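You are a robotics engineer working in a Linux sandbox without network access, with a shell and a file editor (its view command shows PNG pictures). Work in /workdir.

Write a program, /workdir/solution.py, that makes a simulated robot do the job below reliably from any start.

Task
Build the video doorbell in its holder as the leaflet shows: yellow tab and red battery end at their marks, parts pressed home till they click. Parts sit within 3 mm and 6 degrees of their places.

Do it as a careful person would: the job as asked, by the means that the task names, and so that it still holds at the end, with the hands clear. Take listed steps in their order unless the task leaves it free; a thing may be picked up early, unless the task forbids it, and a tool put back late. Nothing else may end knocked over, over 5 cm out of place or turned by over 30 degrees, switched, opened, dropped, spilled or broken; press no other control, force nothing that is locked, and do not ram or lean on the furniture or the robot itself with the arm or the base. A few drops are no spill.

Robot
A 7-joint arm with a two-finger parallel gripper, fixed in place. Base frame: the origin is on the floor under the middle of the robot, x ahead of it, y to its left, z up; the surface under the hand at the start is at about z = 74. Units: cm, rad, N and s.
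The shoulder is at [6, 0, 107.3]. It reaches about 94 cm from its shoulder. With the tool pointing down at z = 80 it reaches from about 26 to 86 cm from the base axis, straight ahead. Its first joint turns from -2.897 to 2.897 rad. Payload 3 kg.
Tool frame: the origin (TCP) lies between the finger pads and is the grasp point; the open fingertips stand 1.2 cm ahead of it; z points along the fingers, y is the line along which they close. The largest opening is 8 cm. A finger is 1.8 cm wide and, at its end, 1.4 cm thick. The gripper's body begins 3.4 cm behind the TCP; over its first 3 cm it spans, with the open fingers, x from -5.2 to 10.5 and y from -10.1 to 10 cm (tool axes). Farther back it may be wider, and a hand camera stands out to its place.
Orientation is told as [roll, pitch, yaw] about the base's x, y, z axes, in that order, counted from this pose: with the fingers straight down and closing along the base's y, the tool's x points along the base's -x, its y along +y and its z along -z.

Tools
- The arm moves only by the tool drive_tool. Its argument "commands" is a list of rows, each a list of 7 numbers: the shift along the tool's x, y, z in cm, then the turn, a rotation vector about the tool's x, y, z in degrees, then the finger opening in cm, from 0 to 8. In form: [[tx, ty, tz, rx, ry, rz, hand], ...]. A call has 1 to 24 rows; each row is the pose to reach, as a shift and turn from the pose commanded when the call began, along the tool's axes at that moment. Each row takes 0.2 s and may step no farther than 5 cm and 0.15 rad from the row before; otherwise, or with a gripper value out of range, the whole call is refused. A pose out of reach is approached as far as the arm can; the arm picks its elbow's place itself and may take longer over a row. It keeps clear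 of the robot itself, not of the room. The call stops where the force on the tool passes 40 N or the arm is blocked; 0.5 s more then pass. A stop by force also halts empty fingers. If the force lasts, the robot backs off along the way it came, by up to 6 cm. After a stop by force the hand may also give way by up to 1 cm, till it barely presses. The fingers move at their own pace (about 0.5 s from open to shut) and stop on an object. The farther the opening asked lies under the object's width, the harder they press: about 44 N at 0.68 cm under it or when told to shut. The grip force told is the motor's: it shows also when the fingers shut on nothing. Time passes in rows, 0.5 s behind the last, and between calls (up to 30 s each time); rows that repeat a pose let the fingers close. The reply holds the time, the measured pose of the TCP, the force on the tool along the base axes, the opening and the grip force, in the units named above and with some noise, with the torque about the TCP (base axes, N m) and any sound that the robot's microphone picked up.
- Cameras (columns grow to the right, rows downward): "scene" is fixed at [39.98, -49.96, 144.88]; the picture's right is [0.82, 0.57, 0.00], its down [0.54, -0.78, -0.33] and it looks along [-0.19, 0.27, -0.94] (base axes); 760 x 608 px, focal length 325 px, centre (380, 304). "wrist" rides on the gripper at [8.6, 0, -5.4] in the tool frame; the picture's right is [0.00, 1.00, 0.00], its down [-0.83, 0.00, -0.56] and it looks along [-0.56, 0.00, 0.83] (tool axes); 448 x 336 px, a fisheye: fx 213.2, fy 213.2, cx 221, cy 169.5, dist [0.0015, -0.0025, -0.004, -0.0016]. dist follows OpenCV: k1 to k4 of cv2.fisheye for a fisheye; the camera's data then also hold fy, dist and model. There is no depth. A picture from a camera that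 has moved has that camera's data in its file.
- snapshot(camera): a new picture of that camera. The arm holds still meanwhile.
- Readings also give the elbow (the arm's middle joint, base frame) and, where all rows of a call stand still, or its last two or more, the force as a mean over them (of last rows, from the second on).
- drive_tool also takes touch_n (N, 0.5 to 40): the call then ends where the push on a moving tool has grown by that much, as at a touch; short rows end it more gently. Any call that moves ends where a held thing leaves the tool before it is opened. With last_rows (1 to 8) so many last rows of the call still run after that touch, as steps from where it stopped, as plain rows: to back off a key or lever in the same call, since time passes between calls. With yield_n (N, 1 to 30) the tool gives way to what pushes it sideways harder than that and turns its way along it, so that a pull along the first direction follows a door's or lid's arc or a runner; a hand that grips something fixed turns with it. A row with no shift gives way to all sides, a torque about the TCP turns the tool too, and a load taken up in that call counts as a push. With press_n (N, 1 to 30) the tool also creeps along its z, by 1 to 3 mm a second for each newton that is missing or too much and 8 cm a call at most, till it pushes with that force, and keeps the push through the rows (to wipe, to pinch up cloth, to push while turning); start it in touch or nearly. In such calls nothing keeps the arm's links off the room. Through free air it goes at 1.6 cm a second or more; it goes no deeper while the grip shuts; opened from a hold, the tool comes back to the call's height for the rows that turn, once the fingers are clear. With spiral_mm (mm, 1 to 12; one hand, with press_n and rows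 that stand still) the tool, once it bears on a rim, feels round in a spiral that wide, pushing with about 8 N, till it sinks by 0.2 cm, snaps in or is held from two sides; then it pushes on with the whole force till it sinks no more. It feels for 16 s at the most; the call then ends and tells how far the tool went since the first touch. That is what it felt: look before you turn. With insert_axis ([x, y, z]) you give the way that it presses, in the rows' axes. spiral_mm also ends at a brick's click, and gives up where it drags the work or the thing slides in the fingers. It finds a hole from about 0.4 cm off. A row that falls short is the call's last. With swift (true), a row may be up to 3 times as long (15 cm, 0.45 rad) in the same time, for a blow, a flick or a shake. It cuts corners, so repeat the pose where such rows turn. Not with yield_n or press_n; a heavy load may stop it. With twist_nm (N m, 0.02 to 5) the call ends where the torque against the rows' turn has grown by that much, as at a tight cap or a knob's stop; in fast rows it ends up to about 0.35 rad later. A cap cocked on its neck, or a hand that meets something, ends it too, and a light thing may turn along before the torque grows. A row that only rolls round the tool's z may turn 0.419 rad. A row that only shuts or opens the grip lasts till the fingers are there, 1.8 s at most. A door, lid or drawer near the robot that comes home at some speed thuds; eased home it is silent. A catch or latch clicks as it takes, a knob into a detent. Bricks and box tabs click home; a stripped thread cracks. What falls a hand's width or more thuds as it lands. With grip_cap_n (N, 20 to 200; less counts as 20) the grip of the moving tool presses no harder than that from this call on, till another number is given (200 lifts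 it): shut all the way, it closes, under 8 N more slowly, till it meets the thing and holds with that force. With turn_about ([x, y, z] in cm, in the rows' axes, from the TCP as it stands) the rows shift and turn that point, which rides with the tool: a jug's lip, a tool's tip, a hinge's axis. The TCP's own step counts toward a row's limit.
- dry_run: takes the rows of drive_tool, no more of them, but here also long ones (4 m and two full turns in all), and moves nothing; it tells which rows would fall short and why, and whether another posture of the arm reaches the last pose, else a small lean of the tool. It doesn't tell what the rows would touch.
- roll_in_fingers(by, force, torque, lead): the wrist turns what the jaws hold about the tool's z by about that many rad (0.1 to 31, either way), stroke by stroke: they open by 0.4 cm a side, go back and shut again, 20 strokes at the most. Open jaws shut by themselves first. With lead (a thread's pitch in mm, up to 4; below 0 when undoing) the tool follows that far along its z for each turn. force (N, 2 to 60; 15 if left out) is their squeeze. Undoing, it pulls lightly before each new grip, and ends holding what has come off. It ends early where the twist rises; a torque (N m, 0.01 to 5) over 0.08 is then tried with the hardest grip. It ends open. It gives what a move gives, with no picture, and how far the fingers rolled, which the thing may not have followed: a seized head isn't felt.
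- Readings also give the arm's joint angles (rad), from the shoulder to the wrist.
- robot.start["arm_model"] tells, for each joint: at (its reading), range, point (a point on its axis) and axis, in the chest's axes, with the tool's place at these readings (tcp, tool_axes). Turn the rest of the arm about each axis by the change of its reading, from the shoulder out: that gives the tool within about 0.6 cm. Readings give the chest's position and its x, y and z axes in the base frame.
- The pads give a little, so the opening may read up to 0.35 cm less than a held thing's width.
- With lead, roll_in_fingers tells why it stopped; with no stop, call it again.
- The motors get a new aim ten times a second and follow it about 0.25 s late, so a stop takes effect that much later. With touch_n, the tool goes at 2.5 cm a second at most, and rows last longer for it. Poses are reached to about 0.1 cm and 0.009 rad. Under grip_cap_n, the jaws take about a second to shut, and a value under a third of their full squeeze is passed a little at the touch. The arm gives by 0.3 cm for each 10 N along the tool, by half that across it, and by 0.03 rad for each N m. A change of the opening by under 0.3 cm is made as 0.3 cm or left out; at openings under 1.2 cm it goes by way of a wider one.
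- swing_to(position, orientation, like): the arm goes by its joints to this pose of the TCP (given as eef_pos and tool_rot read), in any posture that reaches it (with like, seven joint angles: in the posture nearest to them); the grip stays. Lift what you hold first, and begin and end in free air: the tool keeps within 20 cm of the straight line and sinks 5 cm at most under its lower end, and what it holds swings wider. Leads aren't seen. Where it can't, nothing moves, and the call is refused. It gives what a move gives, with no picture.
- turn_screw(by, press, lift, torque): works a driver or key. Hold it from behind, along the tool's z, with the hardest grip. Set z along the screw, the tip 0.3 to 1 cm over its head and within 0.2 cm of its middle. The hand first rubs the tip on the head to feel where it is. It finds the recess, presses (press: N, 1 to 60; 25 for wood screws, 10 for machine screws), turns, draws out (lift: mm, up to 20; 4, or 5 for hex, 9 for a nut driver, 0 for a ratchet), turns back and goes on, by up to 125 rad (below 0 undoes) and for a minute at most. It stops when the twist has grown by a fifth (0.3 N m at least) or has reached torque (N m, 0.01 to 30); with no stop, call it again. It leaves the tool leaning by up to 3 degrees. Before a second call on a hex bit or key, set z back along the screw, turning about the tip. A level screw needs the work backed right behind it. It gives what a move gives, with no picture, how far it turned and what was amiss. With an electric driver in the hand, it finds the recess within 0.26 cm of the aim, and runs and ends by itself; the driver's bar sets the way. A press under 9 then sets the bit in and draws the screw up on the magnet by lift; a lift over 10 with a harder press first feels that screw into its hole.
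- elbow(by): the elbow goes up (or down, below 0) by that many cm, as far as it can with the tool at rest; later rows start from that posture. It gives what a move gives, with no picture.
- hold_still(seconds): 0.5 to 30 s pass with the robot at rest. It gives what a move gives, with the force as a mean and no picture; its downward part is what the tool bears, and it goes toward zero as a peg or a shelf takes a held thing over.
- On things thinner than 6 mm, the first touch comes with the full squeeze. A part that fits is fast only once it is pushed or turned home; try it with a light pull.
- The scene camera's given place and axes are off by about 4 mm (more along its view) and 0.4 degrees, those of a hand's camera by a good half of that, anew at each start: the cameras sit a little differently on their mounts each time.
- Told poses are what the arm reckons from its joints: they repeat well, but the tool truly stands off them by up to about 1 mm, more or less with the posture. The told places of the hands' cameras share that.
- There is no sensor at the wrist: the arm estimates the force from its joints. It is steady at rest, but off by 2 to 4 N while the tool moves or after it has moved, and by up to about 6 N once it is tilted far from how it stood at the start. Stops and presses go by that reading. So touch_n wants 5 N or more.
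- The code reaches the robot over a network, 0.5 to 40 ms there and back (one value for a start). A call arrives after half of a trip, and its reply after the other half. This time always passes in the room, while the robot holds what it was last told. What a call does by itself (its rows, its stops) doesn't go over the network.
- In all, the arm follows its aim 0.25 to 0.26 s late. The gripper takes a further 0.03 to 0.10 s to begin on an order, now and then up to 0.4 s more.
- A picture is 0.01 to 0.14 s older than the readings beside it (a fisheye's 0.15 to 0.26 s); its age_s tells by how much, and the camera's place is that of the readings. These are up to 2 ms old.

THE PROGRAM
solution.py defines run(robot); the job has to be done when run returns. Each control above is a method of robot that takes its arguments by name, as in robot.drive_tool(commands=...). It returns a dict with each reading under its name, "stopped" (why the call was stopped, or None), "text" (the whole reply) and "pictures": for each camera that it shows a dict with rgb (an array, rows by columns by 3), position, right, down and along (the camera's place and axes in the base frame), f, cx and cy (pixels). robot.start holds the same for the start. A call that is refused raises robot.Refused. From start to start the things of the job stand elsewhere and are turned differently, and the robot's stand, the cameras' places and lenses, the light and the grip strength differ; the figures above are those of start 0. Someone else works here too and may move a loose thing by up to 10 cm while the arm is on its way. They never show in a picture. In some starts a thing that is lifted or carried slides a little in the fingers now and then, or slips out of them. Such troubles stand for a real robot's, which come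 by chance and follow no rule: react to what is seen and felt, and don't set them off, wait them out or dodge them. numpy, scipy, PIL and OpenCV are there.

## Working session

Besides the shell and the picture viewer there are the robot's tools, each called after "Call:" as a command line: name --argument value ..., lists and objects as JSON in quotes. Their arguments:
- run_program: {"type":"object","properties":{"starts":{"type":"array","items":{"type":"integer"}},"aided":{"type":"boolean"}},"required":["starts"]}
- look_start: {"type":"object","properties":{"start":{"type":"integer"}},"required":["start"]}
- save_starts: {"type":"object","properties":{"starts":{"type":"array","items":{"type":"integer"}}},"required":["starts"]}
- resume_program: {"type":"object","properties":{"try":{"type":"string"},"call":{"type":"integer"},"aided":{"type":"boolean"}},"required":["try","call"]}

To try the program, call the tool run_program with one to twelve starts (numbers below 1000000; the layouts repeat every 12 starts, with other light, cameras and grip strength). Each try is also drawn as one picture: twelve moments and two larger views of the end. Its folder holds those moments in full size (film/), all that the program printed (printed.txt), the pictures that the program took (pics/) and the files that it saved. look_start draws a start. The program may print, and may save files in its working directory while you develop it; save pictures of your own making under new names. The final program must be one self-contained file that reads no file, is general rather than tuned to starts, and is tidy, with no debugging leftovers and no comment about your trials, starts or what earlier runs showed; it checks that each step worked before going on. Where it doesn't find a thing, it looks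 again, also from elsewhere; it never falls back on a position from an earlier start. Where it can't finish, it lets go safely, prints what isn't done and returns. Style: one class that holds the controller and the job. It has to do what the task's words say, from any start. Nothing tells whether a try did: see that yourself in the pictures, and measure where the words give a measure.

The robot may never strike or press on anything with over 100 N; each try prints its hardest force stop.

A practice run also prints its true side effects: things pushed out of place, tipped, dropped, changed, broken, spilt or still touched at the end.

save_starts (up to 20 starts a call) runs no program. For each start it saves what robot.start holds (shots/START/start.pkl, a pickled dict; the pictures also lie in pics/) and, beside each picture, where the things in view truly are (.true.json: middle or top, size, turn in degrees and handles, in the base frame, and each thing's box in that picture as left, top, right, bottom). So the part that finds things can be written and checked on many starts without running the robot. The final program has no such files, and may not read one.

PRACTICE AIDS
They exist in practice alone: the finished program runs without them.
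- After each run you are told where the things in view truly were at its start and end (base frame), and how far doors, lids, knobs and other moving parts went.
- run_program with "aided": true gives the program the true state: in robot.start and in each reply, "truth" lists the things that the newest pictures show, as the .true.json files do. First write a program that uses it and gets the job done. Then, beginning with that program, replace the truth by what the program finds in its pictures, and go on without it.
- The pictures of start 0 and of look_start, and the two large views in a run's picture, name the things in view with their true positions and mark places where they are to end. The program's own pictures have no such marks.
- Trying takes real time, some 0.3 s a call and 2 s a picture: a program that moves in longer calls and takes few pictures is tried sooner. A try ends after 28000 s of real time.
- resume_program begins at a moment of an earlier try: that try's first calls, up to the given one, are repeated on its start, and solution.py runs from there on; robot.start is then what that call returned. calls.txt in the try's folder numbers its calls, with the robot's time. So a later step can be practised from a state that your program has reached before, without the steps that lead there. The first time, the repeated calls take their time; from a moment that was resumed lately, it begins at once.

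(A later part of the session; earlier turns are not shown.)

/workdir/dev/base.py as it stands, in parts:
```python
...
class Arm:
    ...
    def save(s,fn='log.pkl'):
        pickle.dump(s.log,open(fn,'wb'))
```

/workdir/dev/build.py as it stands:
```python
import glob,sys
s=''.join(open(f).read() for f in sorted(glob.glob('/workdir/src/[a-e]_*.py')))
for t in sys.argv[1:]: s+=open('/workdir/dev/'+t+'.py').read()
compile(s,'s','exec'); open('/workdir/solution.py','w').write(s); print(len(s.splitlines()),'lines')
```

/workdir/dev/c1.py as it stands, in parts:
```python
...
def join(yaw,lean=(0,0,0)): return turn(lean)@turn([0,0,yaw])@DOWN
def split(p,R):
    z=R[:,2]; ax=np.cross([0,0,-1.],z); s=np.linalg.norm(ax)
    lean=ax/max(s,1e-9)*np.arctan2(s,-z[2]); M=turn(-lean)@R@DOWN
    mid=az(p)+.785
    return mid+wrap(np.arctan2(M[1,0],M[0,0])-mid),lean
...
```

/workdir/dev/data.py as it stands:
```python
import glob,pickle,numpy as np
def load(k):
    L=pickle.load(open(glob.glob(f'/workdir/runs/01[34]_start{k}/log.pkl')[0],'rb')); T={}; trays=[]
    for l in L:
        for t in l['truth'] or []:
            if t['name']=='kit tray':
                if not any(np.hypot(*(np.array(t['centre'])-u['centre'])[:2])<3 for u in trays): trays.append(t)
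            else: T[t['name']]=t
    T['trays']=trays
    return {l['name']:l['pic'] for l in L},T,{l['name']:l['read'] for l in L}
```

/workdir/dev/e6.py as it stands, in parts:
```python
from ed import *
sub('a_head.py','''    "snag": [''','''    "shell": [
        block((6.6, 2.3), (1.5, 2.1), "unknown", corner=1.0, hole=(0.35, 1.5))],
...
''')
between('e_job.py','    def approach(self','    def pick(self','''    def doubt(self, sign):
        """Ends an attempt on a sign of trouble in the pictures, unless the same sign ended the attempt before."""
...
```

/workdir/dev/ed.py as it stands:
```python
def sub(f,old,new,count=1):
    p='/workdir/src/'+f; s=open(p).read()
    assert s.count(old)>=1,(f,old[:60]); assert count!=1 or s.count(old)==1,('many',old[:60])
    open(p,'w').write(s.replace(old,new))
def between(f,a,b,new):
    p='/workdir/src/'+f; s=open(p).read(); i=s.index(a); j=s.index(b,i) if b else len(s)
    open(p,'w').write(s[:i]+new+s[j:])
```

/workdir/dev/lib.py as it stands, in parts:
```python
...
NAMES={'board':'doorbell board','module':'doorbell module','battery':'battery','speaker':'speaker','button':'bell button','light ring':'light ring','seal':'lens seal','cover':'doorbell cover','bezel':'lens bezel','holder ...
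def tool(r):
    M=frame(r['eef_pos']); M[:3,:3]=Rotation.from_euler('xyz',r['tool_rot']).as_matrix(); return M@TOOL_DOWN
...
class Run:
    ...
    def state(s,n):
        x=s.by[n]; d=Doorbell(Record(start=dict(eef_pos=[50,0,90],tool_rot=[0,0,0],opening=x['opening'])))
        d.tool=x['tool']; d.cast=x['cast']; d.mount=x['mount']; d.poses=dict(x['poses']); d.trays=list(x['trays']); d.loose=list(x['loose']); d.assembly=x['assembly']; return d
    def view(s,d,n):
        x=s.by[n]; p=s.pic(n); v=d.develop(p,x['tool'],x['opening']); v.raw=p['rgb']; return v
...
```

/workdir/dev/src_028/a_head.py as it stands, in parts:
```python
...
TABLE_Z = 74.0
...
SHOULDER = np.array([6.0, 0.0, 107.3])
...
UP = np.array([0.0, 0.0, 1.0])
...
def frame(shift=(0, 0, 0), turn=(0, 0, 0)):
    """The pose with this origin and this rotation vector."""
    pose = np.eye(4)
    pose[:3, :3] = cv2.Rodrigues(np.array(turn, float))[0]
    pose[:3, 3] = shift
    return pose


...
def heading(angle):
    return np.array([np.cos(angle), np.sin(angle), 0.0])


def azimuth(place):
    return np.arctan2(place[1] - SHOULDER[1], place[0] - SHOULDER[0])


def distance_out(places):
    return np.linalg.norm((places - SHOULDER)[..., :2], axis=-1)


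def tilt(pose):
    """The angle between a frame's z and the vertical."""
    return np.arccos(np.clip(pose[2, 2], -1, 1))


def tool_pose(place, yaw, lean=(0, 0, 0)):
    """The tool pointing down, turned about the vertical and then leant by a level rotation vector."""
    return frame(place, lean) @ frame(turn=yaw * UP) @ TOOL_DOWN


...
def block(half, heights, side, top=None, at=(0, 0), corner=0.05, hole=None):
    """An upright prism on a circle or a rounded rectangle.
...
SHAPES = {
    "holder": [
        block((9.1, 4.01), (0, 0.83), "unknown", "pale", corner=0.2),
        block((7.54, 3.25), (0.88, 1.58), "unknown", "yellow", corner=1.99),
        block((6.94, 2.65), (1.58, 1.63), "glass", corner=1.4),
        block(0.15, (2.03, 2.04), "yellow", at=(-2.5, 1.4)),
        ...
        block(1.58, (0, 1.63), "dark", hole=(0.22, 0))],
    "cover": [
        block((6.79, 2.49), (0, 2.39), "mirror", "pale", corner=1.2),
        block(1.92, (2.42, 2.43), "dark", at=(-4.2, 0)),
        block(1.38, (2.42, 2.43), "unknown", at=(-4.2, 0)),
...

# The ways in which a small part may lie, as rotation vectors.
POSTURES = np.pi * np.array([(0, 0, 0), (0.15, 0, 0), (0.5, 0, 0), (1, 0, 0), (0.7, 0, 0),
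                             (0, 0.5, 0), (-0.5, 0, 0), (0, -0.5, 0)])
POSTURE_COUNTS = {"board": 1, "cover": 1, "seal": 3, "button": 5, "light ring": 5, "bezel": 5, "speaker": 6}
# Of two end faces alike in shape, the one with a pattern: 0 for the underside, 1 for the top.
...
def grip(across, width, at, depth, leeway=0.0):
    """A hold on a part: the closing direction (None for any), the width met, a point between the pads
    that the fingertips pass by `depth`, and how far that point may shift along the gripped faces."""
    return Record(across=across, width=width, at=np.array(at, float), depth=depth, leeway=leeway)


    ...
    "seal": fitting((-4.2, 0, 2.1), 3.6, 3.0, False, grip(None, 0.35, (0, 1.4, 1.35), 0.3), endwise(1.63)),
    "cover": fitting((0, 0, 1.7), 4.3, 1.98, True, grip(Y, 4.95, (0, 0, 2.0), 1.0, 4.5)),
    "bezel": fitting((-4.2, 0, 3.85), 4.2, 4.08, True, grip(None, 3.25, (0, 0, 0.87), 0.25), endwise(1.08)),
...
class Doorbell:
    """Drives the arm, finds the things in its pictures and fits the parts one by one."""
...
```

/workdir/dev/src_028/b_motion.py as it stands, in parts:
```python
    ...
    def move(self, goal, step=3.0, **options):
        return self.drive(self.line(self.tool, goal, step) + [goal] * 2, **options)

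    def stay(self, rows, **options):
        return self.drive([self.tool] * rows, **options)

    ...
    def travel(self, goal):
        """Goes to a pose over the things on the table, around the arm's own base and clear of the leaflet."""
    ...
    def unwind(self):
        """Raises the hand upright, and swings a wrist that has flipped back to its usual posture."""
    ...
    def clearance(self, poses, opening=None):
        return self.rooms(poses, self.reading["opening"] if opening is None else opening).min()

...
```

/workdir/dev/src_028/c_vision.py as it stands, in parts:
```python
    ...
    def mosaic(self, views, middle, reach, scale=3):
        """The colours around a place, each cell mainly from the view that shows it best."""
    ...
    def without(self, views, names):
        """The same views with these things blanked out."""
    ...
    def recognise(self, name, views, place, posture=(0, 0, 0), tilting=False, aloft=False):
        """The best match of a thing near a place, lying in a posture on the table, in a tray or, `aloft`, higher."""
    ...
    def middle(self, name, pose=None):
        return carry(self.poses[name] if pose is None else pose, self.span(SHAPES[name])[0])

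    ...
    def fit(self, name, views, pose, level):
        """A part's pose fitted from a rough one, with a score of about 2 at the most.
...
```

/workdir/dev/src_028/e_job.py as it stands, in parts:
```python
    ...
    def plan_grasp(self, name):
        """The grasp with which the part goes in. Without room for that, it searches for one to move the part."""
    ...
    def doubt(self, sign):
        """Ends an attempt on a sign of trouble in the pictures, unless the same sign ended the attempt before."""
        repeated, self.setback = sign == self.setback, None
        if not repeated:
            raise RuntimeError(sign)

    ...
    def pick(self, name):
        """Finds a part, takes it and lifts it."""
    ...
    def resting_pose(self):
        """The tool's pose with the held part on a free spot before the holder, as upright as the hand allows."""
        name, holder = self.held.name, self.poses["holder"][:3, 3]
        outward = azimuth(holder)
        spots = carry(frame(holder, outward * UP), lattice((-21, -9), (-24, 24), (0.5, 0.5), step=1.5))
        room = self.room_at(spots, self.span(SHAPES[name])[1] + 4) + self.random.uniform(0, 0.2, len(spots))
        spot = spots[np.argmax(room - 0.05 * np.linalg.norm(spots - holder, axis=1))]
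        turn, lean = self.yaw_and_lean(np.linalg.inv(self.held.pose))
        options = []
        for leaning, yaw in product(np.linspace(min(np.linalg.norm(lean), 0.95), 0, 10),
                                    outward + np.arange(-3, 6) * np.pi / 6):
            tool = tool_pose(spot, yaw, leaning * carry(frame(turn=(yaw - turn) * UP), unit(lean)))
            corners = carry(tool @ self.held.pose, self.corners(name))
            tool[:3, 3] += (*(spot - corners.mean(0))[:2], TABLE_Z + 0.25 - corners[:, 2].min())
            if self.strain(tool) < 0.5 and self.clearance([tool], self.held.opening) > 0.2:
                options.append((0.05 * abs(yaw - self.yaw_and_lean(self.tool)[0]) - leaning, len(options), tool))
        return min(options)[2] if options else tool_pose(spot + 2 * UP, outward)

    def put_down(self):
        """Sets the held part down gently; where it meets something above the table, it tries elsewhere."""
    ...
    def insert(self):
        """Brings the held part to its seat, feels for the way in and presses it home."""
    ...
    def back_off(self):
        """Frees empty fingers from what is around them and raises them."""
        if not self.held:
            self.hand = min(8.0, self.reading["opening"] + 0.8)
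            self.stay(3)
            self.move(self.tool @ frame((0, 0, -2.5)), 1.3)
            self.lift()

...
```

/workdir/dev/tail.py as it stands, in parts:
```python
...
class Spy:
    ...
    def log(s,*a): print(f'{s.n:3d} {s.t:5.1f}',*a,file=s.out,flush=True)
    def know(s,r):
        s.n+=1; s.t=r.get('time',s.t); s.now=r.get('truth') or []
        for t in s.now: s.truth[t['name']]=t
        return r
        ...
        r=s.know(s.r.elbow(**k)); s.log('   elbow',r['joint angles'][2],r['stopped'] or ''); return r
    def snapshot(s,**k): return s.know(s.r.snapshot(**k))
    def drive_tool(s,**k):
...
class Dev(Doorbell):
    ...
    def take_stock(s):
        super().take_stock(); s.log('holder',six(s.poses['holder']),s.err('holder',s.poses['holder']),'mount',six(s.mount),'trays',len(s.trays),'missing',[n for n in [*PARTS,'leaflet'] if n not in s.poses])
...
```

```bash
cd /workdir/dev; export OMP_NUM_THREADS=1 OPENBLAS_NUM_THREADS=1; cat > u32.py <<'E'
from lib import *
mode=sys.argv[1]
if mode=='a': SHAPES['cover'].insert(0,block((6.55,2.25),(-0.02,-0.01),'unknown',corner=0.96))
if mode=='b': SHAPES['cover'].insert(0,block((6.55,2.25),(-0.02,-0.01),'mirror',corner=0.96))
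if mode=='c':
    SHAPES['cover'].insert(0,block((6.55,2.25),(-0.02,-0.01),'print',corner=0.96))
CASES=[('021_start53',453,455,0),('023_start74',849,851,0),('024_start89',292,294,0),('025_start104',481,484,1),('027_start108',565,567,0),('027_start112',539,541,0),('027_start112',558,560,0),('027_start112',591,593,0),('027_start112',624,626,0)]
for nm,a,b,al in CASES:
    R=Run(nm); d=R.state(b); V=[R.view(d,a),R.view(d,b)]
    t=[t for t in R.by[b]['truth'] if t['name']=='doorbell cover'][0]; place=np.array(t['centre'])
    V=d.without(V,[n for n in d.poses if n!='cover' and (n=='leaflet' or not al)])
    o=[]; t0=time.time()
    for P in POSTURES[:4]:
        fs=[]
        for level in (True,False):
            m=d.recognise('cover',V,place,P,not level,bool(al)); fs.append(d.fit('cover',V,m.pose,level))
        f=max(fs,key=lambda f:f.score); o.append(f'{f.score:.2f}@{np.degrees(tilt(f.pose)):3.0f}')
    print(mode,nm,'tilt',t['tilt'],' '.join(o),f'{time.time()-t0:.0f}s')
E
(python u32.py a > /tmp/a.txt; python u32.py n >> /tmp/a.txt) & (python u32.py c > /tmp/c.txt); wait; cat /tmp/a.txt /tmp/c.txt
```

```text
a 021_start53 tilt 19 1.77@ 20 1.78@ 20 0.79@103 1.10@170 4s
a 023_start74 tilt 19 1.81@ 11 1.91@ 18 1.11@ 70 1.55@157 4s
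a 024_start89 tilt 3 1.90@  3 1.89@  3 1.22@ 74 0.95@180 4s
a 025_start104 tilt 11 1.68@ 10 1.24@  7 0.77@ 90 -0.08@175 14s
a 027_start108 tilt 38 1.29@ 25 1.25@ 32 1.10@ 85 0.46@180 4s
a 027_start112 tilt 0 2.12@  0 1.91@  0 0.85@ 81 0.94@167 4s
a 027_start112 tilt 180 1.35@  1 1.19@  5 1.07@ 80 1.98@180 4s
a 027_start112 tilt 180 1.25@  4 1.26@  3 0.97@ 77 1.98@180 4s
a 027_start112 tilt 180 1.25@  3 1.07@ 20 0.83@ 87 1.99@180 4s
n 021_start53 tilt 19 1.77@ 19 1.78@ 20 0.66@ 80 1.17@180 4s
n 023_start74 tilt 19 1.82@ 11 1.91@ 18 0.83@ 72 1.44@180 4s
n 024_start89 tilt 3 1.92@  3 1.90@  3 1.54@ 90 1.16@170 4s
n 025_start104 tilt 11 1.69@ 10 1.26@  7 1.32@102 1.20@170 13s
n 027_start108 tilt 38 1.29@ 26 1.25@ 32 1.10@ 85 1.28@160 4s
n 027_start112 tilt 0 2.12@  0 2.00@  0 1.71@112 1.68@180 4s
n 027_start112 tilt 180 1.35@  1 1.20@  5 1.72@127 1.32@177 4s
n 027_start112 tilt 180 1.29@  1 1.26@  3 1.54@113 1.26@176 4s
n 027_start112 tilt 180 1.25@  3 1.07@ 19 1.42@106 1.12@176 4s
c 021_start53 tilt 19 1.77@ 20 1.78@ 20 0.91@ 90 0.87@162 4s
c 023_start74 tilt 19 1.82@ 11 1.91@ 18 0.75@ 97 1.05@160 4s
c 024_start89 tilt 3 1.92@  3 1.90@  3 1.01@ 90 1.12@175 4s
c 025_start104 tilt 11 1.67@ 10 1.26@  7 0.82@ 93 0.97@171 15s
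c 027_start108 tilt 38 1.30@ 25 1.25@ 32 1.10@ 85 1.11@160 4s
c 027_start112 tilt 0 2.12@  0 2.00@  0 0.96@105 1.18@180 4s
c 027_start112 tilt 180 1.35@  1 1.20@  5 0.91@ 90 1.79@180 5s
c 027_start112 tilt 180 1.25@  4 1.26@  3 1.11@117 1.74@180 5s
c 027_start112 tilt 180 1.25@  3 1.07@ 19 1.10@107 1.74@180 4s
```

```bash
cd /workdir/dev; export OMP_NUM_THREADS=1 OPENBLAS_NUM_THREADS=1; python - <<'E'
from ed import *
sub('a_head.py','''    "cover": [
        block((6.79''','''    "cover": [
        block((6.55, 2.25), (-0.02, -0.01), "unknown", corner=0.96),
        block((6.79''')
sub('a_head.py','"cover": 1, "seal": 3,','"seal": 3, "cover": 4,')
sub('a_head.py','# The ways in which a small part may lie','# The ways in which a part may lie')
sub('a_head.py','''grip(Y, 4.95, (0, 0, 2.0), 1.0, 4.5)),''','''grip(Y, 4.95, (0, 0, 2.0), 1.0, 4.5),
                     grip(Y, 4.95, (0, 0, 0.8), 0.5, 5.0), grip(Z, 2.39, (0, 1.7, 1.2), 0.3, 3.0)),''')
E
cat > u33.py <<'E'
from lib import *
R=Run('027_start112'); d=R.state(593)
p0=d.poses['cover'].copy(); c=d.middle('cover'); print(c, distance_out(c))
for P,h in ((np.pi,1.2),(np.pi/2,2.49)):
  for yaw in (0,.8,1.6,2.4):
    d.held=None
    d.poses['cover']=frame((c[0],c[1],74+h),yaw*UP)@frame(turn=(P,0,0))@frame((0,0,-1.2))
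    t=time.time()
    try: g=d.plan_grasp('cover')
    except RuntimeError as e: print(e); continue
    d.held=g; del d.poses['cover']; d.tool=g.tool
    r=d.resting_pose(); q=r@g.pose
    print(f'P {np.degrees(P):.0f} yaw {yaw} kind {g.kind[0]} cost {g.cost:.1f} room {g.room:.2f} lean {180-np.degrees(tilt(g.tool)):.0f} pitch {180-np.degrees(tilt(g.pose)):.0f} dep',g.departures.round(2),f'-> lean {180-np.degrees(tilt(r)):.0f} tilt {np.degrees(tilt(q)):.0f} z {r[2,3]-74:.1f}',q[2,:3].round(2),f'{time.time()-t:.0f}s')
E
python u33.py
```

```text
[49.8454074  10.87812235 75.47648939] 45.17469752252554
P 180 yaw 0 kind 1 cost 18.4 room 0.29 lean 49 pitch 131 dep [ 1.98 -2.29 -0.01  0.03 -0.54  0.   -0.06 -0.01  0.02] -> lean 54 tilt 77 z 10.1 [ 0.97 -0.    0.23] 9s
P 180 yaw 0.8 kind 1 cost 18.4 room 0.61 lean 48 pitch 132 dep [ 0.67 -2.3   0.01 -0.01 -0.66  0.02 -0.02 -0.03  0.12] -> lean 54 tilt 77 z 10.7 [ 0.97 -0.    0.22] 10s
P 180 yaw 1.6 kind 1 cost 18.5 room 0.49 lean 48 pitch 132 dep [-2.31 -2.3  -0.01 -0.   -0.74 -0.01  0.05  0.05  0.02] -> lean 54 tilt 77 z 11.1 [ 0.98 -0.    0.22] 9s
P 180 yaw 2.4 kind 1 cost 18.5 room 0.46 lean 49 pitch 131 dep [-0.54 -2.29 -0.   -0.01 -0.65 -0.   -0.06  0.04 -0.01] -> lean 54 tilt 77 z 10.6 [-0.97 -0.    0.23] 9s
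P 90 yaw 0 kind 2 cost 19.9 room 0.42 lean 3 pitch 90 dep [-1.94 -3.08 -0.01 -0.    0.01 -0.   -0.08 -0.01 -0.03] -> lean 42 tilt 48 z 5.1 [0.04 0.74 0.67] 13s
P 90 yaw 0.8 kind 2 cost 19.8 room 0.53 lean 3 pitch 90 dep [-2.35  3.1  -0.    0.02  0.03 -0.03  0.01  0.02  0.01] -> lean 42 tilt 48 z 5.0 [-0.03  0.74  0.67] 12s
P 90 yaw 1.6 kind 2 cost 19.9 room 0.46 lean 0 pitch 90 dep [-0.88 -3.14  0.    0.   -0.02 -0.   -0.04  0.07 -0.03] -> lean 42 tilt 48 z 4.8 [0.   0.74 0.67] 12s
P 90 yaw 2.4 kind 2 cost 19.9 room 0.57 lean 0 pitch 90 dep [ 2.42 -3.14  0.   -0.01 -0.    0.01  0.02 -0.06  0.07] -> lean 42 tilt 48 z 4.8 [0.   0.74 0.67] 13s
```

```bash
cd /workdir/dev; export OMP_NUM_THREADS=1 OPENBLAS_NUM_THREADS=1; python - <<'E'
from ed import *
sub('e_job.py','np.linspace(min(np.linalg.norm(lean), 0.95), 0, 10)','np.linspace(min(np.linalg.norm(lean), 1.1), 0, 12)')
E
cat > flip.py <<'E'

class Flip(Dev):
    """topples the cover on purpose and takes it again"""
    def build(s):
        s.take_stock(); s.name='cover'; rng=np.random.default_rng(int(s.robot.start['pictures']['wrist']['rgb'].astype(int).sum()))
        for rnd in range(4):
            s.log('== cover round',rnd)
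            for _ in range(7):
                try:
                    if s.held: s.put_down()
                    s.pick('cover')
                    if s.held.direct: break
                except (RuntimeError, s.robot.Refused) as e:
                    s.setback=str(e); s.back_off()
            else: s.log('GAVE UP'); return
            if rnd==3: break
            try:
                g=s.resting_pose(); out=azimuth(g[:3,3]); roll=rng.uniform(.95,1.3)
                opts=[tool_pose((*g[:2,3],74+10.1*np.sin(roll)-3.4*np.cos(roll)+2.6),out+y,sg*roll*heading(out+y)) for y in np.arange(-3,6)*np.pi/6 for sg in (1,-1)]
                g=min([o for o in opts if s.clearance([o])>.5] or opts,key=s.strain)
                s.travel(frame(3*UP)@g); s.move(g); s.log(' DROP roll %.2f'%roll)
                s.hand=8.; s.held=None; s.stay(6); s.poses['cover']=frame((*s.tool[:2,3],TABLE_Z)); s.unwind()
            except (RuntimeError, s.robot.Refused) as e:
                s.setback=str(e); s.back_off()
        s.put_down()
def run(robot):
    d=Flip(robot); t=time.time()
    try: d.build()
    except Exception: print(traceback.format_exc()[-700:])
    d.log('end',round(time.time()-t),'s real',round(time.process_time()),'cpu')
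    pickle.dump((d.shots,d.spy.calls),open('log.pkl','wb'))
E
python - <<'E'
s=open('/workdir/dev/tail.py').read()
if 'def swing_to' not in s:
    s=s.replace("    def snapshot(s,**k)","    def swing_to(s,**k):\n        s.log('   swing'); return s.know(s.r.swing_to(**k))\n    def snapshot(s,**k)")
    open('/workdir/dev/tail.py','w').write(s)
E
python build.py tail flip
```

```text
1495 lines
```

Call:
run_program --starts '[1,3,8]' --aided true

```text
start 1: the program ran to its end; ended at 397 s after 277 calls; force stops 0; side effects: none; picture: runs/029_start1/film.png
truly, at the start (base frame, cm): doorbell board middle [61.0, 21.8, 75.5], turned 67.0 degrees; speaker middle [59.7, 31.2, 75.6], turned -26.0 degrees; light ring middle [75.7, -21.5, 75.2], turned -11.0 degrees; lens seal middle [57.7, -30.6, 75.6], turned 38.0 degrees; doorbell module middle [48.3, -0.7, 75.0], turned 48.0 degrees; battery middle [42.2, 27.6, 74.8], turned -134.0 degrees; bell button middle [39.5, -6.3, 74.9], turned 95.0 degrees; doorbell cover middle [64.4, -25.3, 76.0], turned -93.0 degrees; lens bezel middle [63.0, 14.9, 75.3], turned -104.0 degrees; kit tray middle [60.8, -26.5, 74.8], turned -90.0 degrees; doorbell shell middle [60.8, -2.0, 75.4], turned -90.0 degrees
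truly, at the end (base frame, cm): doorbell board middle [61.0, 21.8, 75.5], turned 67.0 degrees; light ring middle [75.7, -21.5, 75.2], turned -11.0 degrees; lens seal middle [57.7, -30.6, 75.6], turned 38.0 degrees; doorbell module middle [48.3, -0.7, 75.0], turned 48.0 degrees; battery middle [42.2, 27.6, 74.8], turned -134.0 degrees; bell button middle [39.5, -6.3, 74.9], turned 95.0 degrees; doorbell cover middle [34.0, 3.7, 75.2], turned 136.0 degrees; lens bezel middle [63.0, 14.9, 75.3], turned -104.0 degrees

start 3: the program ran to its end; ended at 341 s after 170 calls; force stops 0; side effects: none; picture: runs/029_start3/film.png
truly, at the start (base frame, cm): doorbell board middle [19.9, 70.0, 76.0], turned -141.0 degrees; speaker middle [38.7, 76.5, 74.8], turned 131.0 degrees; light ring middle [68.2, 20.6, 76.0], turned -154.0 degrees; lens seal middle [43.3, 35.9, 74.8], turned 38.0 degrees; doorbell module middle [37.2, 41.5, 75.0], turned 138.0 degrees; battery middle [55.9, 60.8, 74.8], turned -66.0 degrees; bell button middle [34.0, 44.7, 74.9], turned -133.0 degrees; doorbell cover middle [68.5, 32.5, 76.0], turned -68.0 degrees; lens bezel middle [17.3, 40.0, 74.5], turned -162.0 degrees; kit tray middle [65.8, 29.9, 74.8], turned -65.0 degrees
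truly, at the end (base frame, cm): doorbell board middle [19.9, 70.0, 76.0], turned -141.0 degrees; speaker middle [38.7, 76.5, 74.8], turned 131.0 degrees; light ring middle [68.2, 20.6, 76.0], turned -154.0 degrees; lens seal middle [43.3, 35.9, 74.8], turned 38.0 degrees; doorbell module middle [37.2, 41.5, 75.0], turned 138.0 degrees; battery middle [55.9, 60.8, 74.8], turned -66.0 degrees; bell button middle [34.0, 44.7, 74.9], turned -133.0 degrees; doorbell cover middle [44.6, 21.3, 75.2], turned -69.0 degrees; lens bezel middle [17.3, 40.0, 74.5], turned -162.0 degrees; kit tray middle [65.8, 29.9, 74.8], turned -65.0 degrees; doorbell shell middle [44.4, 48.6, 75.4], turned -45.0 degrees

start 8: the program ran to its end; ended at 314 s after 169 calls; force stops 0; side effects: none; picture: runs/029_start8/film.png
truly, at the start (base frame, cm): doorbell board middle [59.4, 23.9, 76.0], turned -9.0 degrees; speaker middle [49.5, 12.6, 74.8], turned 143.0 degrees; light ring middle [47.4, -3.9, 75.2], turned 117.0 degrees; lens seal middle [58.3, -45.3, 74.8], turned -140.0 degrees; doorbell module middle [68.9, 2.4, 75.0], turned 146.0 degrees; battery middle [66.9, 16.5, 75.6], turned -102.0 degrees; bell button middle [50.0, 1.3, 74.9], turned 150.0 degrees; doorbell cover middle [58.4, -25.3, 76.0], turned 154.0 degrees; lens bezel middle [48.7, 7.2, 74.5], turned -21.0 degrees; kit tray middle [59.9, -25.4, 74.8], turned -90.0 degrees; doorbell shell middle [60.8, -2.0, 75.4], turned -90.0 degrees
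truly, at the end (base frame, cm): doorbell board middle [59.4, 23.9, 76.0], turned -9.0 degrees; speaker middle [49.5, 12.6, 74.8], turned 143.0 degrees; light ring middle [47.4, -3.9, 75.2], turned 117.0 degrees; lens seal middle [58.3, -45.3, 74.8], turned -140.0 degrees; doorbell module middle [68.9, 2.4, 75.0], turned 146.0 degrees; battery middle [66.9, 16.5, 75.6], turned -102.0 degrees; bell button middle [50.0, 1.3, 74.9], turned 150.0 degrees; doorbell cover middle [41.0, 22.1, 75.2], turned -62.0 degrees; lens bezel middle [48.7, 7.2, 74.5], turned -21.0 degrees; kit tray middle [64.2, 25.8, 74.8], turned -93.0 degrees; doorbell shell middle [60.8, -2.0, 75.4], turned -90.0 degrees
```

```bash
cd /workdir/runs; for k in 1 3 8; do echo "--- $k"; grep -v "call put_down\|call pick" 029_start$k/trace.txt | tail -n +2 | sed -e 's/  */ /g' -e 's/direct //' -e 's/strain [0-9.]* //' | cut -d' ' -f2- | cut -c1-140; done
```

```text
--- 1
43 62.8 holder 60.80 -2.02 74.00 |0.0 -0.0 -90.4 [err -0.0 -0.0 -0.4 y-0 true tilt 0] mount 8.57 0.11 -5.80 |-27.0 -27.2 87.1 trays 2 missin
43 62.8 == cover round 0
47 66.5 inspect [ 64.3 -25.4] score 2.10 level True z 0.78 tilt 0 [err 0.0 0.0 -0.0 y-0 true tilt 0]
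54 80.9 pick True cost 0.2 lean 0 pitch 0 room 0.53 kind 0 [err 0.0 0.0 -0.0 y-0 true tilt 0] o 4.93
57 88.8 DROP roll 1.08
59 93.2 == cover round 1
65 105.9 elbow -0.731 
68 107.6 inspect [40.2 10.1] None
72 112.8 inspect_work None
74 117.5 elbow -0.265 
93 135.2 pick o 8.0
93 135.2 !! pick the cover is not in sight
99 150.9 inspect_work None
184.8 elbow -0.777 
184.8 inspect [ 18.1 -28. ] None
184.8 pick o 8.0
184.8 !! pick the cover is not in sight
193.3 inspect_work None
214.5 pick o 8.0
214.5 !! pick the cover is not in sight
229.6 inspect_work None
251.5 elbow -0.623 
251.5 pick o 8.0
251.5 !! pick the cover is not in sight
267.0 inspect_work None
271.4 elbow -0.365 
302.7 elbow -0.764 
302.7 inspect [ 18.1 -28.7] None
302.7 pick o 8.0
302.7 !! pick the cover is not in sight
311.4 inspect_work None
334.7 elbow -0.653 
346.8 elbow -0.798 
349.3 elbow -0.988 
349.3 inspect [ 16.5 -31. ] None
349.3 pick o 8.0
349.3 !! pick the cover is not in sight
358.2 inspect_work None
380.3 elbow -0.637 
391.3 elbow -0.826 
393.9 elbow -1.016 
393.9 inspect [ 18.5 -28. ] None
393.9 pick o 8.0
393.9 !! pick the cover is not in sight
396.8 GAVE UP
396.8 end 263 s real 85 cpu
--- 3
38 47.0 elbow 0.29 
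44 63.8 holder 44.48 48.48 74.00 |-0.1 -0.1 -44.9 [err 0.1 -0.1 -0.4 y0 true tilt 0] mount 8.49 -0.28 -5.53 |-27.2 -26.4 87.0 trays 2 missin
44 63.8 == cover round 0
48 68.1 inspect [68.5 32.4] score 2.09 level True z 0.92 tilt 0 [err 0.1 -0.1 0.1 y1 true tilt 0]
55 80.5 pick True cost 0.1 lean 0 pitch 0 room 0.53 kind 0 [err 0.1 -0.1 0.1 y1 true tilt 0] o 4.92
58 88.8 DROP roll 1.09
60 93.2 == cover round 1
62 96.8 elbow -0.658 
65 99.3 elbow -0.625 
68 106.7 elbow -0.763 
71 109.2 elbow -0.859 
72 109.2 inspect [44.5 21.2] score 1.70 level True z 2.38 tilt 180 [err 0.1 -0.2 -0.0 y0 true tilt 180]
74 129.5 elbow -0.421 
75 129.5 rival score 1.51 level True tilt 180
80 143.8 pick False cost 18.4 lean 48 pitch 132 room 0.31 kind 1 [err 0.1 -0.2 -0.0 y0 true tilt 180] o 4.96
87 158.3 put_down tilt 69 lowest -0.00
95 170.2 inspect [45.5 21. ] score 1.98 level True z 0.00 tilt 0 [err 0.1 -0.2 0.0 y-0 true tilt 0]
183.5 pick True cost 0.1 lean 0 pitch 0 room 0.53 kind 0 [err 0.1 -0.2 0.0 y-0 true tilt 0] o 4.92
191.4 DROP roll 0.99
195.8 == cover round 2
200.3 inspect [45.3 21.5] score 2.16 level True z 0.02 tilt 0 [err 0.0 -0.1 0.0 y-0 true tilt 0]
212.4 pick True cost 0.1 lean 0 pitch 0 room 0.53 kind 0 [err 0.0 -0.1 0.0 y-0 true tilt 0] o 4.92
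216.9 DROP roll 1.13
221.5 == cover round 3
235.2 inspect [44.9 21.4] score 1.66 level True z 2.33 tilt 180 [err 0.1 -0.1 -0.1 y-180 true tilt 180]
254.6 rival score 1.68 level True tilt 180
272.4 rival score 1.68 level True tilt 180
288.8 pick False cost 18.6 lean 48 pitch 132 room 0.54 kind 1 [err 0.1 -0.1 -0.0 y-180 true tilt 180] o 4.96
303.3 put_down tilt 68 lowest 0.03
310.8 elbow 0.747 
316.1 inspect [44.3 22. ] score 2.09 level True z 0.03 tilt 0 [err 0.0 -0.1 0.0 y1 true tilt 0]
322.5 elbow 0.562 
329.5 pick True cost 0.1 lean 0 pitch 0 room 0.53 kind 0 [err 0.0 -0.1 0.0 y1 true tilt 0] o 4.92
340.6 put_down tilt 0 lowest 0.04
340.6 end 255 s real 101 cpu
--- 8
14 17.0 elbow 0.131 
25 29.1 elbow -0.744 
45 65.9 holder 60.82 -1.99 74.00 |0.0 -0.0 -90.0 [err 0.0 0.0 -0.4 y-0 true tilt 0] mount 8.54 -0.14 -5.31 |-27.1 -26.6 86.8 trays 2 missing
45 65.9 == cover round 0
49 69.5 inspect [ 58.4 -25.3] score 2.07 level True z 0.74 tilt 0 [err 0.1 -0.0 -0.0 y0 true tilt 0]
56 80.0 pick True cost 0.0 lean 0 pitch 0 room 0.53 kind 0 [err 0.1 -0.0 -0.0 y0 true tilt 0] o 4.93
58 86.1 DROP roll 1.14
60 90.8 == cover round 1
64 96.2 elbow -0.634 
65 96.2 inspect [40.3 23.1] score 2.17 level True z -0.04 tilt 0 [err 0.0 0.0 -0.0 y0 true tilt 0]
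67 102.2 elbow -0.754 
73 109.5 pick True cost 0.1 lean 0 pitch 0 room 0.53 kind 0 [err 0.0 0.0 -0.0 y0 true tilt 0] o 4.95
75 113.8 DROP roll 1.02
77 118.3 == cover round 2
79 121.9 elbow -0.73 
82 124.5 elbow -0.764 
85 132.9 elbow -0.972 
88 135.6 elbow -0.763 
89 135.6 inspect [40.2 23.1] score 2.04 level True z 2.38 tilt 180 [err -0.0 0.0 -0.0 y-180 true tilt 180]
91 157.3 elbow -0.33 
97 164.5 pick False cost 18.5 lean 48 pitch 132 room 0.42 kind 1 [err -0.0 0.0 -0.0 y-180 true tilt 180] o 4.95
179.2 put_down tilt 68 lowest 0.03
192.1 inspect [40.9 22.5] score 2.12 level True z -0.00 tilt 0 [err 0.0 0.0 0.0 y-0 true tilt 0]
206.1 pick True cost 0.1 lean 0 pitch 0 room 0.53 kind 0 [err 0.0 0.0 0.0 y-0 true tilt 0] o 4.93
214.5 DROP roll 1.06
219.0 == cover round 3
232.9 inspect [40.4 23.3] score 2.05 level True z 2.37 tilt 180 [err 0.0 0.0 -0.0 y-0 true tilt 180]
260.8 pick False cost 18.7 lean 48 pitch 132 room 0.35 kind 1 [err 0.0 0.0 -0.0 y-0 true tilt 180] o 4.95
274.3 put_down tilt 69 lowest 0.07
282.1 elbow 0.607 
288.2 inspect [40.8 22.5] score 2.11 level True z -0.02 tilt 0 [err 0.1 0.0 -0.0 y-0 true tilt 0]
296.1 elbow 0.618 
303.3 pick True cost 0.1 lean 0 pitch 0 room 0.53 kind 0 [err 0.1 0.0 -0.0 y-0 true tilt 0] o 4.9
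313.9 put_down tilt 0 lowest 0.51
313.9 end 224 s real 74 cpu
```

```bash
cd /workdir/dev; export OMP_NUM_THREADS=1 OPENBLAS_NUM_THREADS=1; cat > u34.py <<'E'
from lib import *
import re
ims=[]
for k in range(84,96):
    f=glob.glob(f'/workdir/runs/024_start{k}') or glob.glob(f'/workdir/runs/02[2-4]_start{k-12}') or glob.glob(f'/workdir/runs/02[2-4]_start{k-24}')
    if not f: print('none',k); continue
    R=Run(f[0].split('/')[-1]); ns=[x['n'] for x in R.shots if x['tag']=='survey'][:10]
    last=[x['n'] for x in R.shots if x['tag']=='inspect'][0]; d=R.state(last); V=[R.view(d,n) for n in ns]
    h=d.poses['holder'][:3,3]; m=d.mosaic(V,(h+SHOULDER)/2+.25*(h-SHOULDER),55,2)
    bare=cv2.erode(np.uint8(m.shares['ground']>.5),np.ones((3,3))); c=max(cv2.findContours(bare,cv2.RETR_EXTERNAL,cv2.CHAIN_APPROX_NONE)[0],key=cv2.contourArea)[:,0]
    near=distance_out(m.places[c[:,1],c[:,0]]).min()
    print(k%12,'holder',distance_out(h).round(),'edge',near.round(1),end=' | ')
    im=np.dstack([m.shares['ground']*150+m.shares['tray']*255+m.shares['pale']*255,m.shares['ground']*140+m.shares['pale']*255+m.table*60,m.shares['ground']*100+m.shares['pale']*255]).clip(0,255).astype('u1')
    ims.append(im)
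while len(ims)<12: ims.append(ims[0]*0)
Image.fromarray(np.vstack([np.hstack(ims[:6]),np.hstack(ims[6:])])).save('/workdir/v/a.png')
# moves by someone else
print()
for f in sorted(glob.glob('/workdir/runs/02[1-4]*/log.pkl')):
    R=Run(f.split('/')[-2]); first={}; done=set()
    for x in R.shots:
        if x['held'] is not None or x['tag']=='pick' and x['opening']<7.9 and 0: done.add(x['name'])
        for t in x['truth']:
            n=[a for a,b in NAMES.items() if b==t['name']]
            if not n or n[0] in done: continue
            c=np.array(t['centre']); c0=first.setdefault(n[0],c)
            if np.linalg.norm(c-c0)>2: print(f.split('/')[-2][4:],n[0],'%.0f cm: out %.0f->%.0f'%(np.linalg.norm(c-c0),distance_out(c0),distance_out(c)),end='; '); done.add(n[0])
E
python u34.py
```

```text
0 holder 58.0 edge 23.4 | 1 holder 55.0 edge 20.6 | 2 holder 61.0 edge 26.5 | 3 holder 62.0 edge 27.6 | 4 holder 66.0 edge 31.8 | 5 holder 55.0 edge 20.6 | 6 holder 62.0 edge 27.3 | 7 holder 62.0 edge 27.2 | 8 holder 55.0 edge 20.6 | 9 holder 55.0 edge 20.6 | 10 holder 62.0 edge 27.5 | 11 holder 62.0 edge 27.3 | 
start49 module 13 cm: out 42->55; start49 speaker 37 cm: out 62->56; start53 board 28 cm: out 63->35; start53 module 17 cm: out 43->57; start53 battery 47 cm: out 62->43; start53 speaker 35 cm: out 47->47; start53 button 14 cm: out 41->54; start53 seal 28 cm: out 45->48; start53 cover 25 cm: out 67->49; start53 bezel 15 cm: out 58->55; start55 module 8 cm: out 70->62; start55 battery 8 cm: out 66->69; start55 speaker 13 cm: out 72->61; start56 battery 19 cm: out 63->55; start56 speaker 24 cm: out 45->45; start56 button 17 cm: out 44->56; start60 speaker 29 cm: out 64->48; start62 board 30 cm: out 61->42; start62 speaker 30 cm: out 70->41; start63 battery 35 cm: out 79->44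; start64 board 46 cm: out 84->46; start64 module 25 cm: out 78->53; start64 light ring 39 cm: out 81->54; start65 board 28 cm: out 63->35; start66 board 28 cm: out 69->42; start66 light ring 13 cm: out 59->55; start67 seal 5 cm: out 46->42; start68 module 29 cm: out 63->34; start70 battery 54 cm: out 85->44; start70 speaker 19 cm: out 61->44; start71 module 23 cm: out 72->50; start71 speaker 25 cm: out 74->50; start63 battery 35 cm: out 79->44; start63 speaker 40 cm: out 83->46; start72 speaker 29 cm: out 64->48; start72 button 8 cm: out 64->72; start74 board 30 cm: out 61->42; start74 speaker 35 cm: out 70->40; start76 board 46 cm: out 84->46; start76 module 25 cm: out 78->53; start76 light ring 39 cm: out 81->54; start76 seal 30 cm: out 46->58; start77 board 28 cm: out 63->36; start77 button 10 cm: out 41->45; start78 board 28 cm: out 69->42; start78 button 45 cm: out 73->50; start81 battery 38 cm: out 70->43; start82 battery 54 cm: out 85->43; start82 speaker 19 cm: out 61->44; start83 speaker 25 cm: out 74->50; start74 board 30 cm: out 61->42; start74 speaker 35 cm: out 70->41; start74 button 8 cm: out 66->64; start84 speaker 29 cm: out 64->48; start85 speaker 35 cm: out 62->43; start87 board 54 cm: out 71->43; start87 battery 35 cm: out 79->44; start87 speaker 40 cm: out 83->45; start87 seal 6 cm: out 52->52; start88 board 49 cm: out 84->44; start88 module 25 cm: out 78->53; start88 light ring 37 cm: out 81->53; start89 board 28 cm: out 63->35; start89 speaker 5 cm: out 47->47; start89 cover 13 cm: out 67->60; start90 board 28 cm: out 69->42; start91 light ring 3 cm: out 73->72; start91 bezel 5 cm: out 75->71; start93 battery 38 cm: out 70->43; start94 board 48 cm: out 56->46; start94 battery 52 cm: out 85->43; start94 speaker 18 cm: out 61->45; start95 speaker 25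 cm: out 74->50; start95 seal 23 cm: out 72->50; 
```

View /workdir/v/a.png

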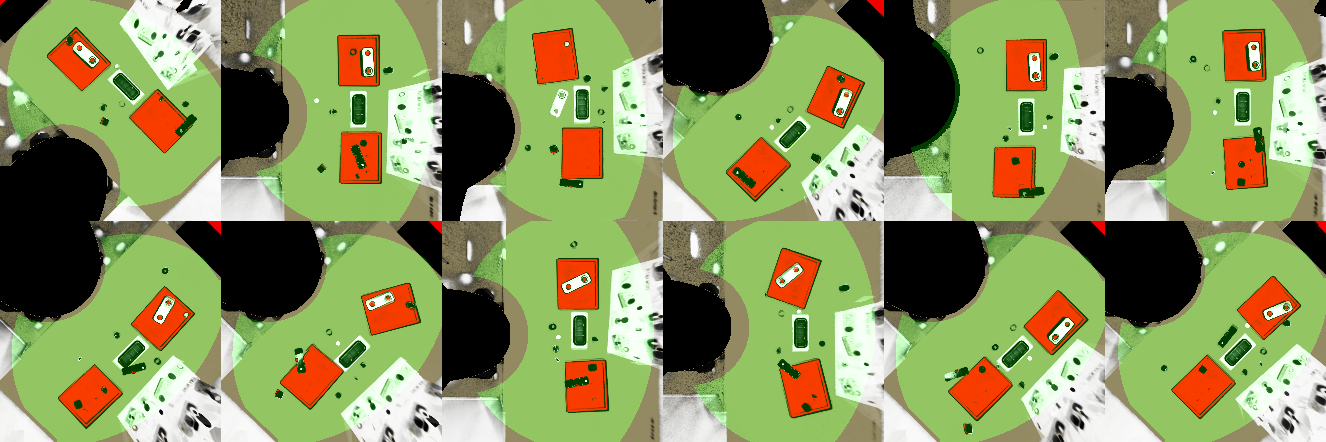

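```bash
cd /workdir/dev; cat > near.py <<'E'

def run(robot):
    d=Doorbell(robot); d.travel(tool_pose((46,0,90),0))
    for az in (0,.6):
      for z in (75.6,82,84.5,90,96):
        for yaw in (0,1.57,-1.57,3.0):
            ps=[tool_pose((*(SHOULDER+r*heading(az))[:2],z),az+(yaw if yaw<2 else 1.57)) for r in [40]]+[tool_pose((*(SHOULDER+r*heading(az))[:2],z),az+yaw) for r in range(36,17,-1)]
            rows=np.linalg.inv(d.tool)@ps
            r=robot.dry_run(commands=np.c_[rows[:,:3,3],Rotation.from_matrix(rows[:,:3,:3]).as_rotvec(degrees=True),np.full(len(rows),8.)].tolist())
            open('dry.txt','a').write(f'{az} {z} {yaw} '+r['text'].replace('\n',' ')+'\n')
E
python build.py near
```

```text
1377 lines
```

Call:
run_program --starts '[1]' --aided true

```text
start 1: the program ran to its end; ended at 3 s after 41 calls; force stops 0; side effects: none; picture: runs/030_start1/film.png
truly, at the start (base frame, cm): doorbell board middle [61.0, 21.8, 75.5], turned 67.0 degrees; speaker middle [59.7, 31.2, 75.6], turned -26.0 degrees; light ring middle [75.7, -21.5, 75.2], turned -11.0 degrees; lens seal middle [57.7, -30.6, 75.6], turned 38.0 degrees; doorbell module middle [48.3, -0.7, 75.0], turned 48.0 degrees; battery middle [42.2, 27.6, 74.8], turned -134.0 degrees; bell button middle [39.5, -6.3, 74.9], turned 95.0 degrees; doorbell cover middle [64.4, -25.3, 76.0], turned -93.0 degrees; lens bezel middle [63.0, 14.9, 75.3], turned -104.0 degrees; kit tray middle [60.8, -26.5, 74.8], turned -90.0 degrees; doorbell shell middle [60.8, -2.0, 75.4], turned -90.0 degrees
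truly, at the end (base frame, cm): doorbell board middle [61.0, 21.8, 75.5], turned 67.0 degrees; speaker middle [59.7, 31.2, 75.6], turned -26.0 degrees; light ring middle [75.7, -21.5, 75.2], turned -11.0 degrees; lens seal middle [57.7, -30.6, 75.6], turned 38.0 degrees; doorbell module middle [48.3, -0.7, 75.0], turned 48.0 degrees; battery middle [42.2, 27.6, 74.8], turned -134.0 degrees; bell button middle [39.5, -6.3, 74.9], turned 95.0 degrees; doorbell cover middle [64.4, -25.3, 76.0], turned -93.0 degrees; lens bezel middle [63.0, 14.9, 75.3], turned -104.0 degrees; doorbell shell middle [60.8, -2.0, 75.4], turned -90.0 degrees; kit tray middle [62.0, 22.3, 74.8], turned -89.0 degrees; kit tray middle [60.8, -26.5, 74.8], turned -90.0 degrees; leaflet middle [85.7, 9.5, 87.3], turned -88.0 degrees
```

```bash
cd /workdir/runs; head -1 030_start1/dry.txt | cut -c1-700; cut -c1-110 030_start1/dry.txt | head -40
```

```text
0 75.6 0 would fall short: row 18, 19, 20 (row 18: the arm would meet the robot's body; short by 1.0 cm and 0.0 rad; no clear posture reaches the last pose from here; it does with the tool turned by [-0.367, 0.367, 0.0] rad about the base axes)
0 75.6 0 would fall short: row 18, 19, 20 (row 18: the arm would meet the robot's body; short by 1.0 cm and 0.
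0 75.6 1.57 would fall short: row 18, 19, 20 (row 18: the arm would meet the robot's body; short by 0.4 cm and
0 75.6 -1.57 would fall short: row 19, 20 (row 19: the arm would meet the robot's body; short by 1.3 cm and 0.
0 75.6 3.0 every row is in reach
0 82 0 would fall short: row 14, 15, 16, 17, 18, 19, 20 (row 14: joint 4 at its end (1 is at the shoulder); sh
0 82 1.57 would fall short: row 14, 15, 16, 17, 18, 19, 20 (row 14: joint 4 at its end (1 is at the shoulder);
0 82 -1.57 would fall short: row 14, 15, 16, 17, 18, 19, 20 (row 14: joint 4 at its end (1 is at the shoulder)
0 82 3.0 would fall short: row 12, 13, 14, 15, 16, 17, 18, 19, 20 (row 12: joint 4, 7 at its end (1 is at the 
0 84.5 0 would fall short: row 13, 14, 15, 16, 17, 18, 19, 20 (row 13: joint 4 at its end (1 is at the shoulde
0 84.5 1.57 would fall short: row 13, 14, 15, 16, 17, 18, 19, 20 (row 13: joint 4 at its end (1 is at the shou
0 84.5 -1.57 would fall short: row 13, 14, 15, 16, 17, 18, 19, 20 (row 13: joint 4 at its end (1 is at the sho
0 84.5 3.0 would fall short: row 11, 12, 13, 14, 15, 16, 17, 18, 19, 20 (row 11: the arm would meet the robot'
0 90 0 would fall short: row 13, 14, 15, 16, 17, 18, 19, 20 (row 13: joint 4 at its end (1 is at the shoulder)
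0 90 1.57 would fall short: row 13, 14, 15, 16, 17, 18, 19, 20 (row 13: joint 4 at its end (1 is at the should
0 90 -1.57 would fall short: row 13, 14, 15, 16, 17, 18, 19, 20 (row 13: joint 4 at its end (1 is at the shoul
0 90 3.0 would fall short: row 11, 12, 13, 14, 15, 16, 17, 18, 19, 20 (row 11: the arm would meet the robot's 
0 96 0 would fall short: row 15, 16, 17, 18, 19, 20 (row 15: joint 4 at its end (1 is at the shoulder); short 
0 96 1.57 would fall short: row 15, 16, 17, 18, 19, 20 (row 15: joint 4 at its end (1 is at the shoulder); sho
0 96 -1.57 would fall short: row 15, 16, 17, 18, 19, 20 (row 15: joint 2, 4 at its end (1 is at the shoulder);
0 96 3.0 would fall short: row 15, 16, 17, 18, 19, 20 (row 15: joint 4 at its end (1 is at the shoulder); shor
0.6 75.6 0 would fall short: row 18, 19, 20 (row 18: joint 4, 6 at its end (1 is at the shoulder); short by 1.
0.6 75.6 1.57 would fall short: row 18, 19, 20 (row 18: the arm would meet the robot's body; short by 0.6 cm a
0.6 75.6 -1.57 would fall short: row 18, 19, 20 (row 18: the arm would meet the robot's body; short by 0.5 cm 
0.6 75.6 3.0 would fall short: row 2, 3, 4, 5, 6, 7, 8, 9, 10 (row 2: joint 7 at its end (1 is at the shoulder
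0.6 82 0 would fall short: row 13, 14, 15, 16, 17, 18, 19, 20 (row 13: the arm would meet the robot's body; sh
0.6 82 1.57 would fall short: row 13, 14, 15, 16, 17, 18, 19, 20 (row 13: the arm would meet the robot's body;
0.6 82 -1.57 would fall short: row 13, 14, 15, 16, 17, 18, 19, 20 (row 13: the arm would meet the robot's body
0.6 82 3.0 would fall short: row 2, 3, 4, 5, 6, 7, 8, 9, 10, 11, 12, 13, 14, 15, 16, 17, 18, 19, 20 (row 2: th
0.6 84.5 0 would fall short: row 12, 13, 14, 15, 16, 17, 18, 19, 20 (row 12: the arm would meet the robot's bo
0.6 84.5 1.57 would fall short: row 12, 13, 14, 15, 16, 17, 18, 19, 20 (row 12: the arm would meet the robot's
0.6 84.5 -1.57 would fall short: row 12, 13, 14, 15, 16, 17, 18, 19, 20 (row 12: the arm would meet the robot'
0.6 84.5 3.0 would fall short: row 2, 3, 4, 5, 6, 7, 8, 9, 10, 11, 12, 13, 14, 15, 16, 17, 18, 19, 20 (row 2: 
0.6 90 0 would fall short: row 10, 11, 12, 13, 14, 15, 16, 17, 18, 19, 20 (row 10: the arm would meet the robo
0.6 90 1.57 would fall short: row 10, 11, 12, 13, 14, 15, 16, 17, 18, 19, 20 (row 10: the arm would meet the r
0.6 90 -1.57 would fall short: row 10, 11, 12, 13, 14, 15, 16, 17, 18, 19, 20 (row 10: the arm would meet the 
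0.6 90 3.0 would fall short: row 2, 3, 4, 5, 6, 7, 8, 9, 10, 11, 12, 13, 14, 15, 16, 17, 18, 19, 20 (row 2: th
0.6 96 0 would fall short: row 15, 16, 17, 18, 19, 20 (row 15: joint 4 at its end (1 is at the shoulder); shor
0.6 96 1.57 would fall short: row 15, 16, 17, 18, 19, 20 (row 15: joint 4 at its end (1 is at the shoulder); s
0.6 96 -1.57 would fall short: row 12, 13, 14, 15, 16, 17, 18, 19, 20 (row 12: the arm would meet the robot's 
0.6 96 3.0 would fall short: row 2, 3, 4, 5, 6, 7, 8, 9, 10, 11, 12, 13, 14, 15, 16, 17, 18, 19, 20 (row 2: th
```

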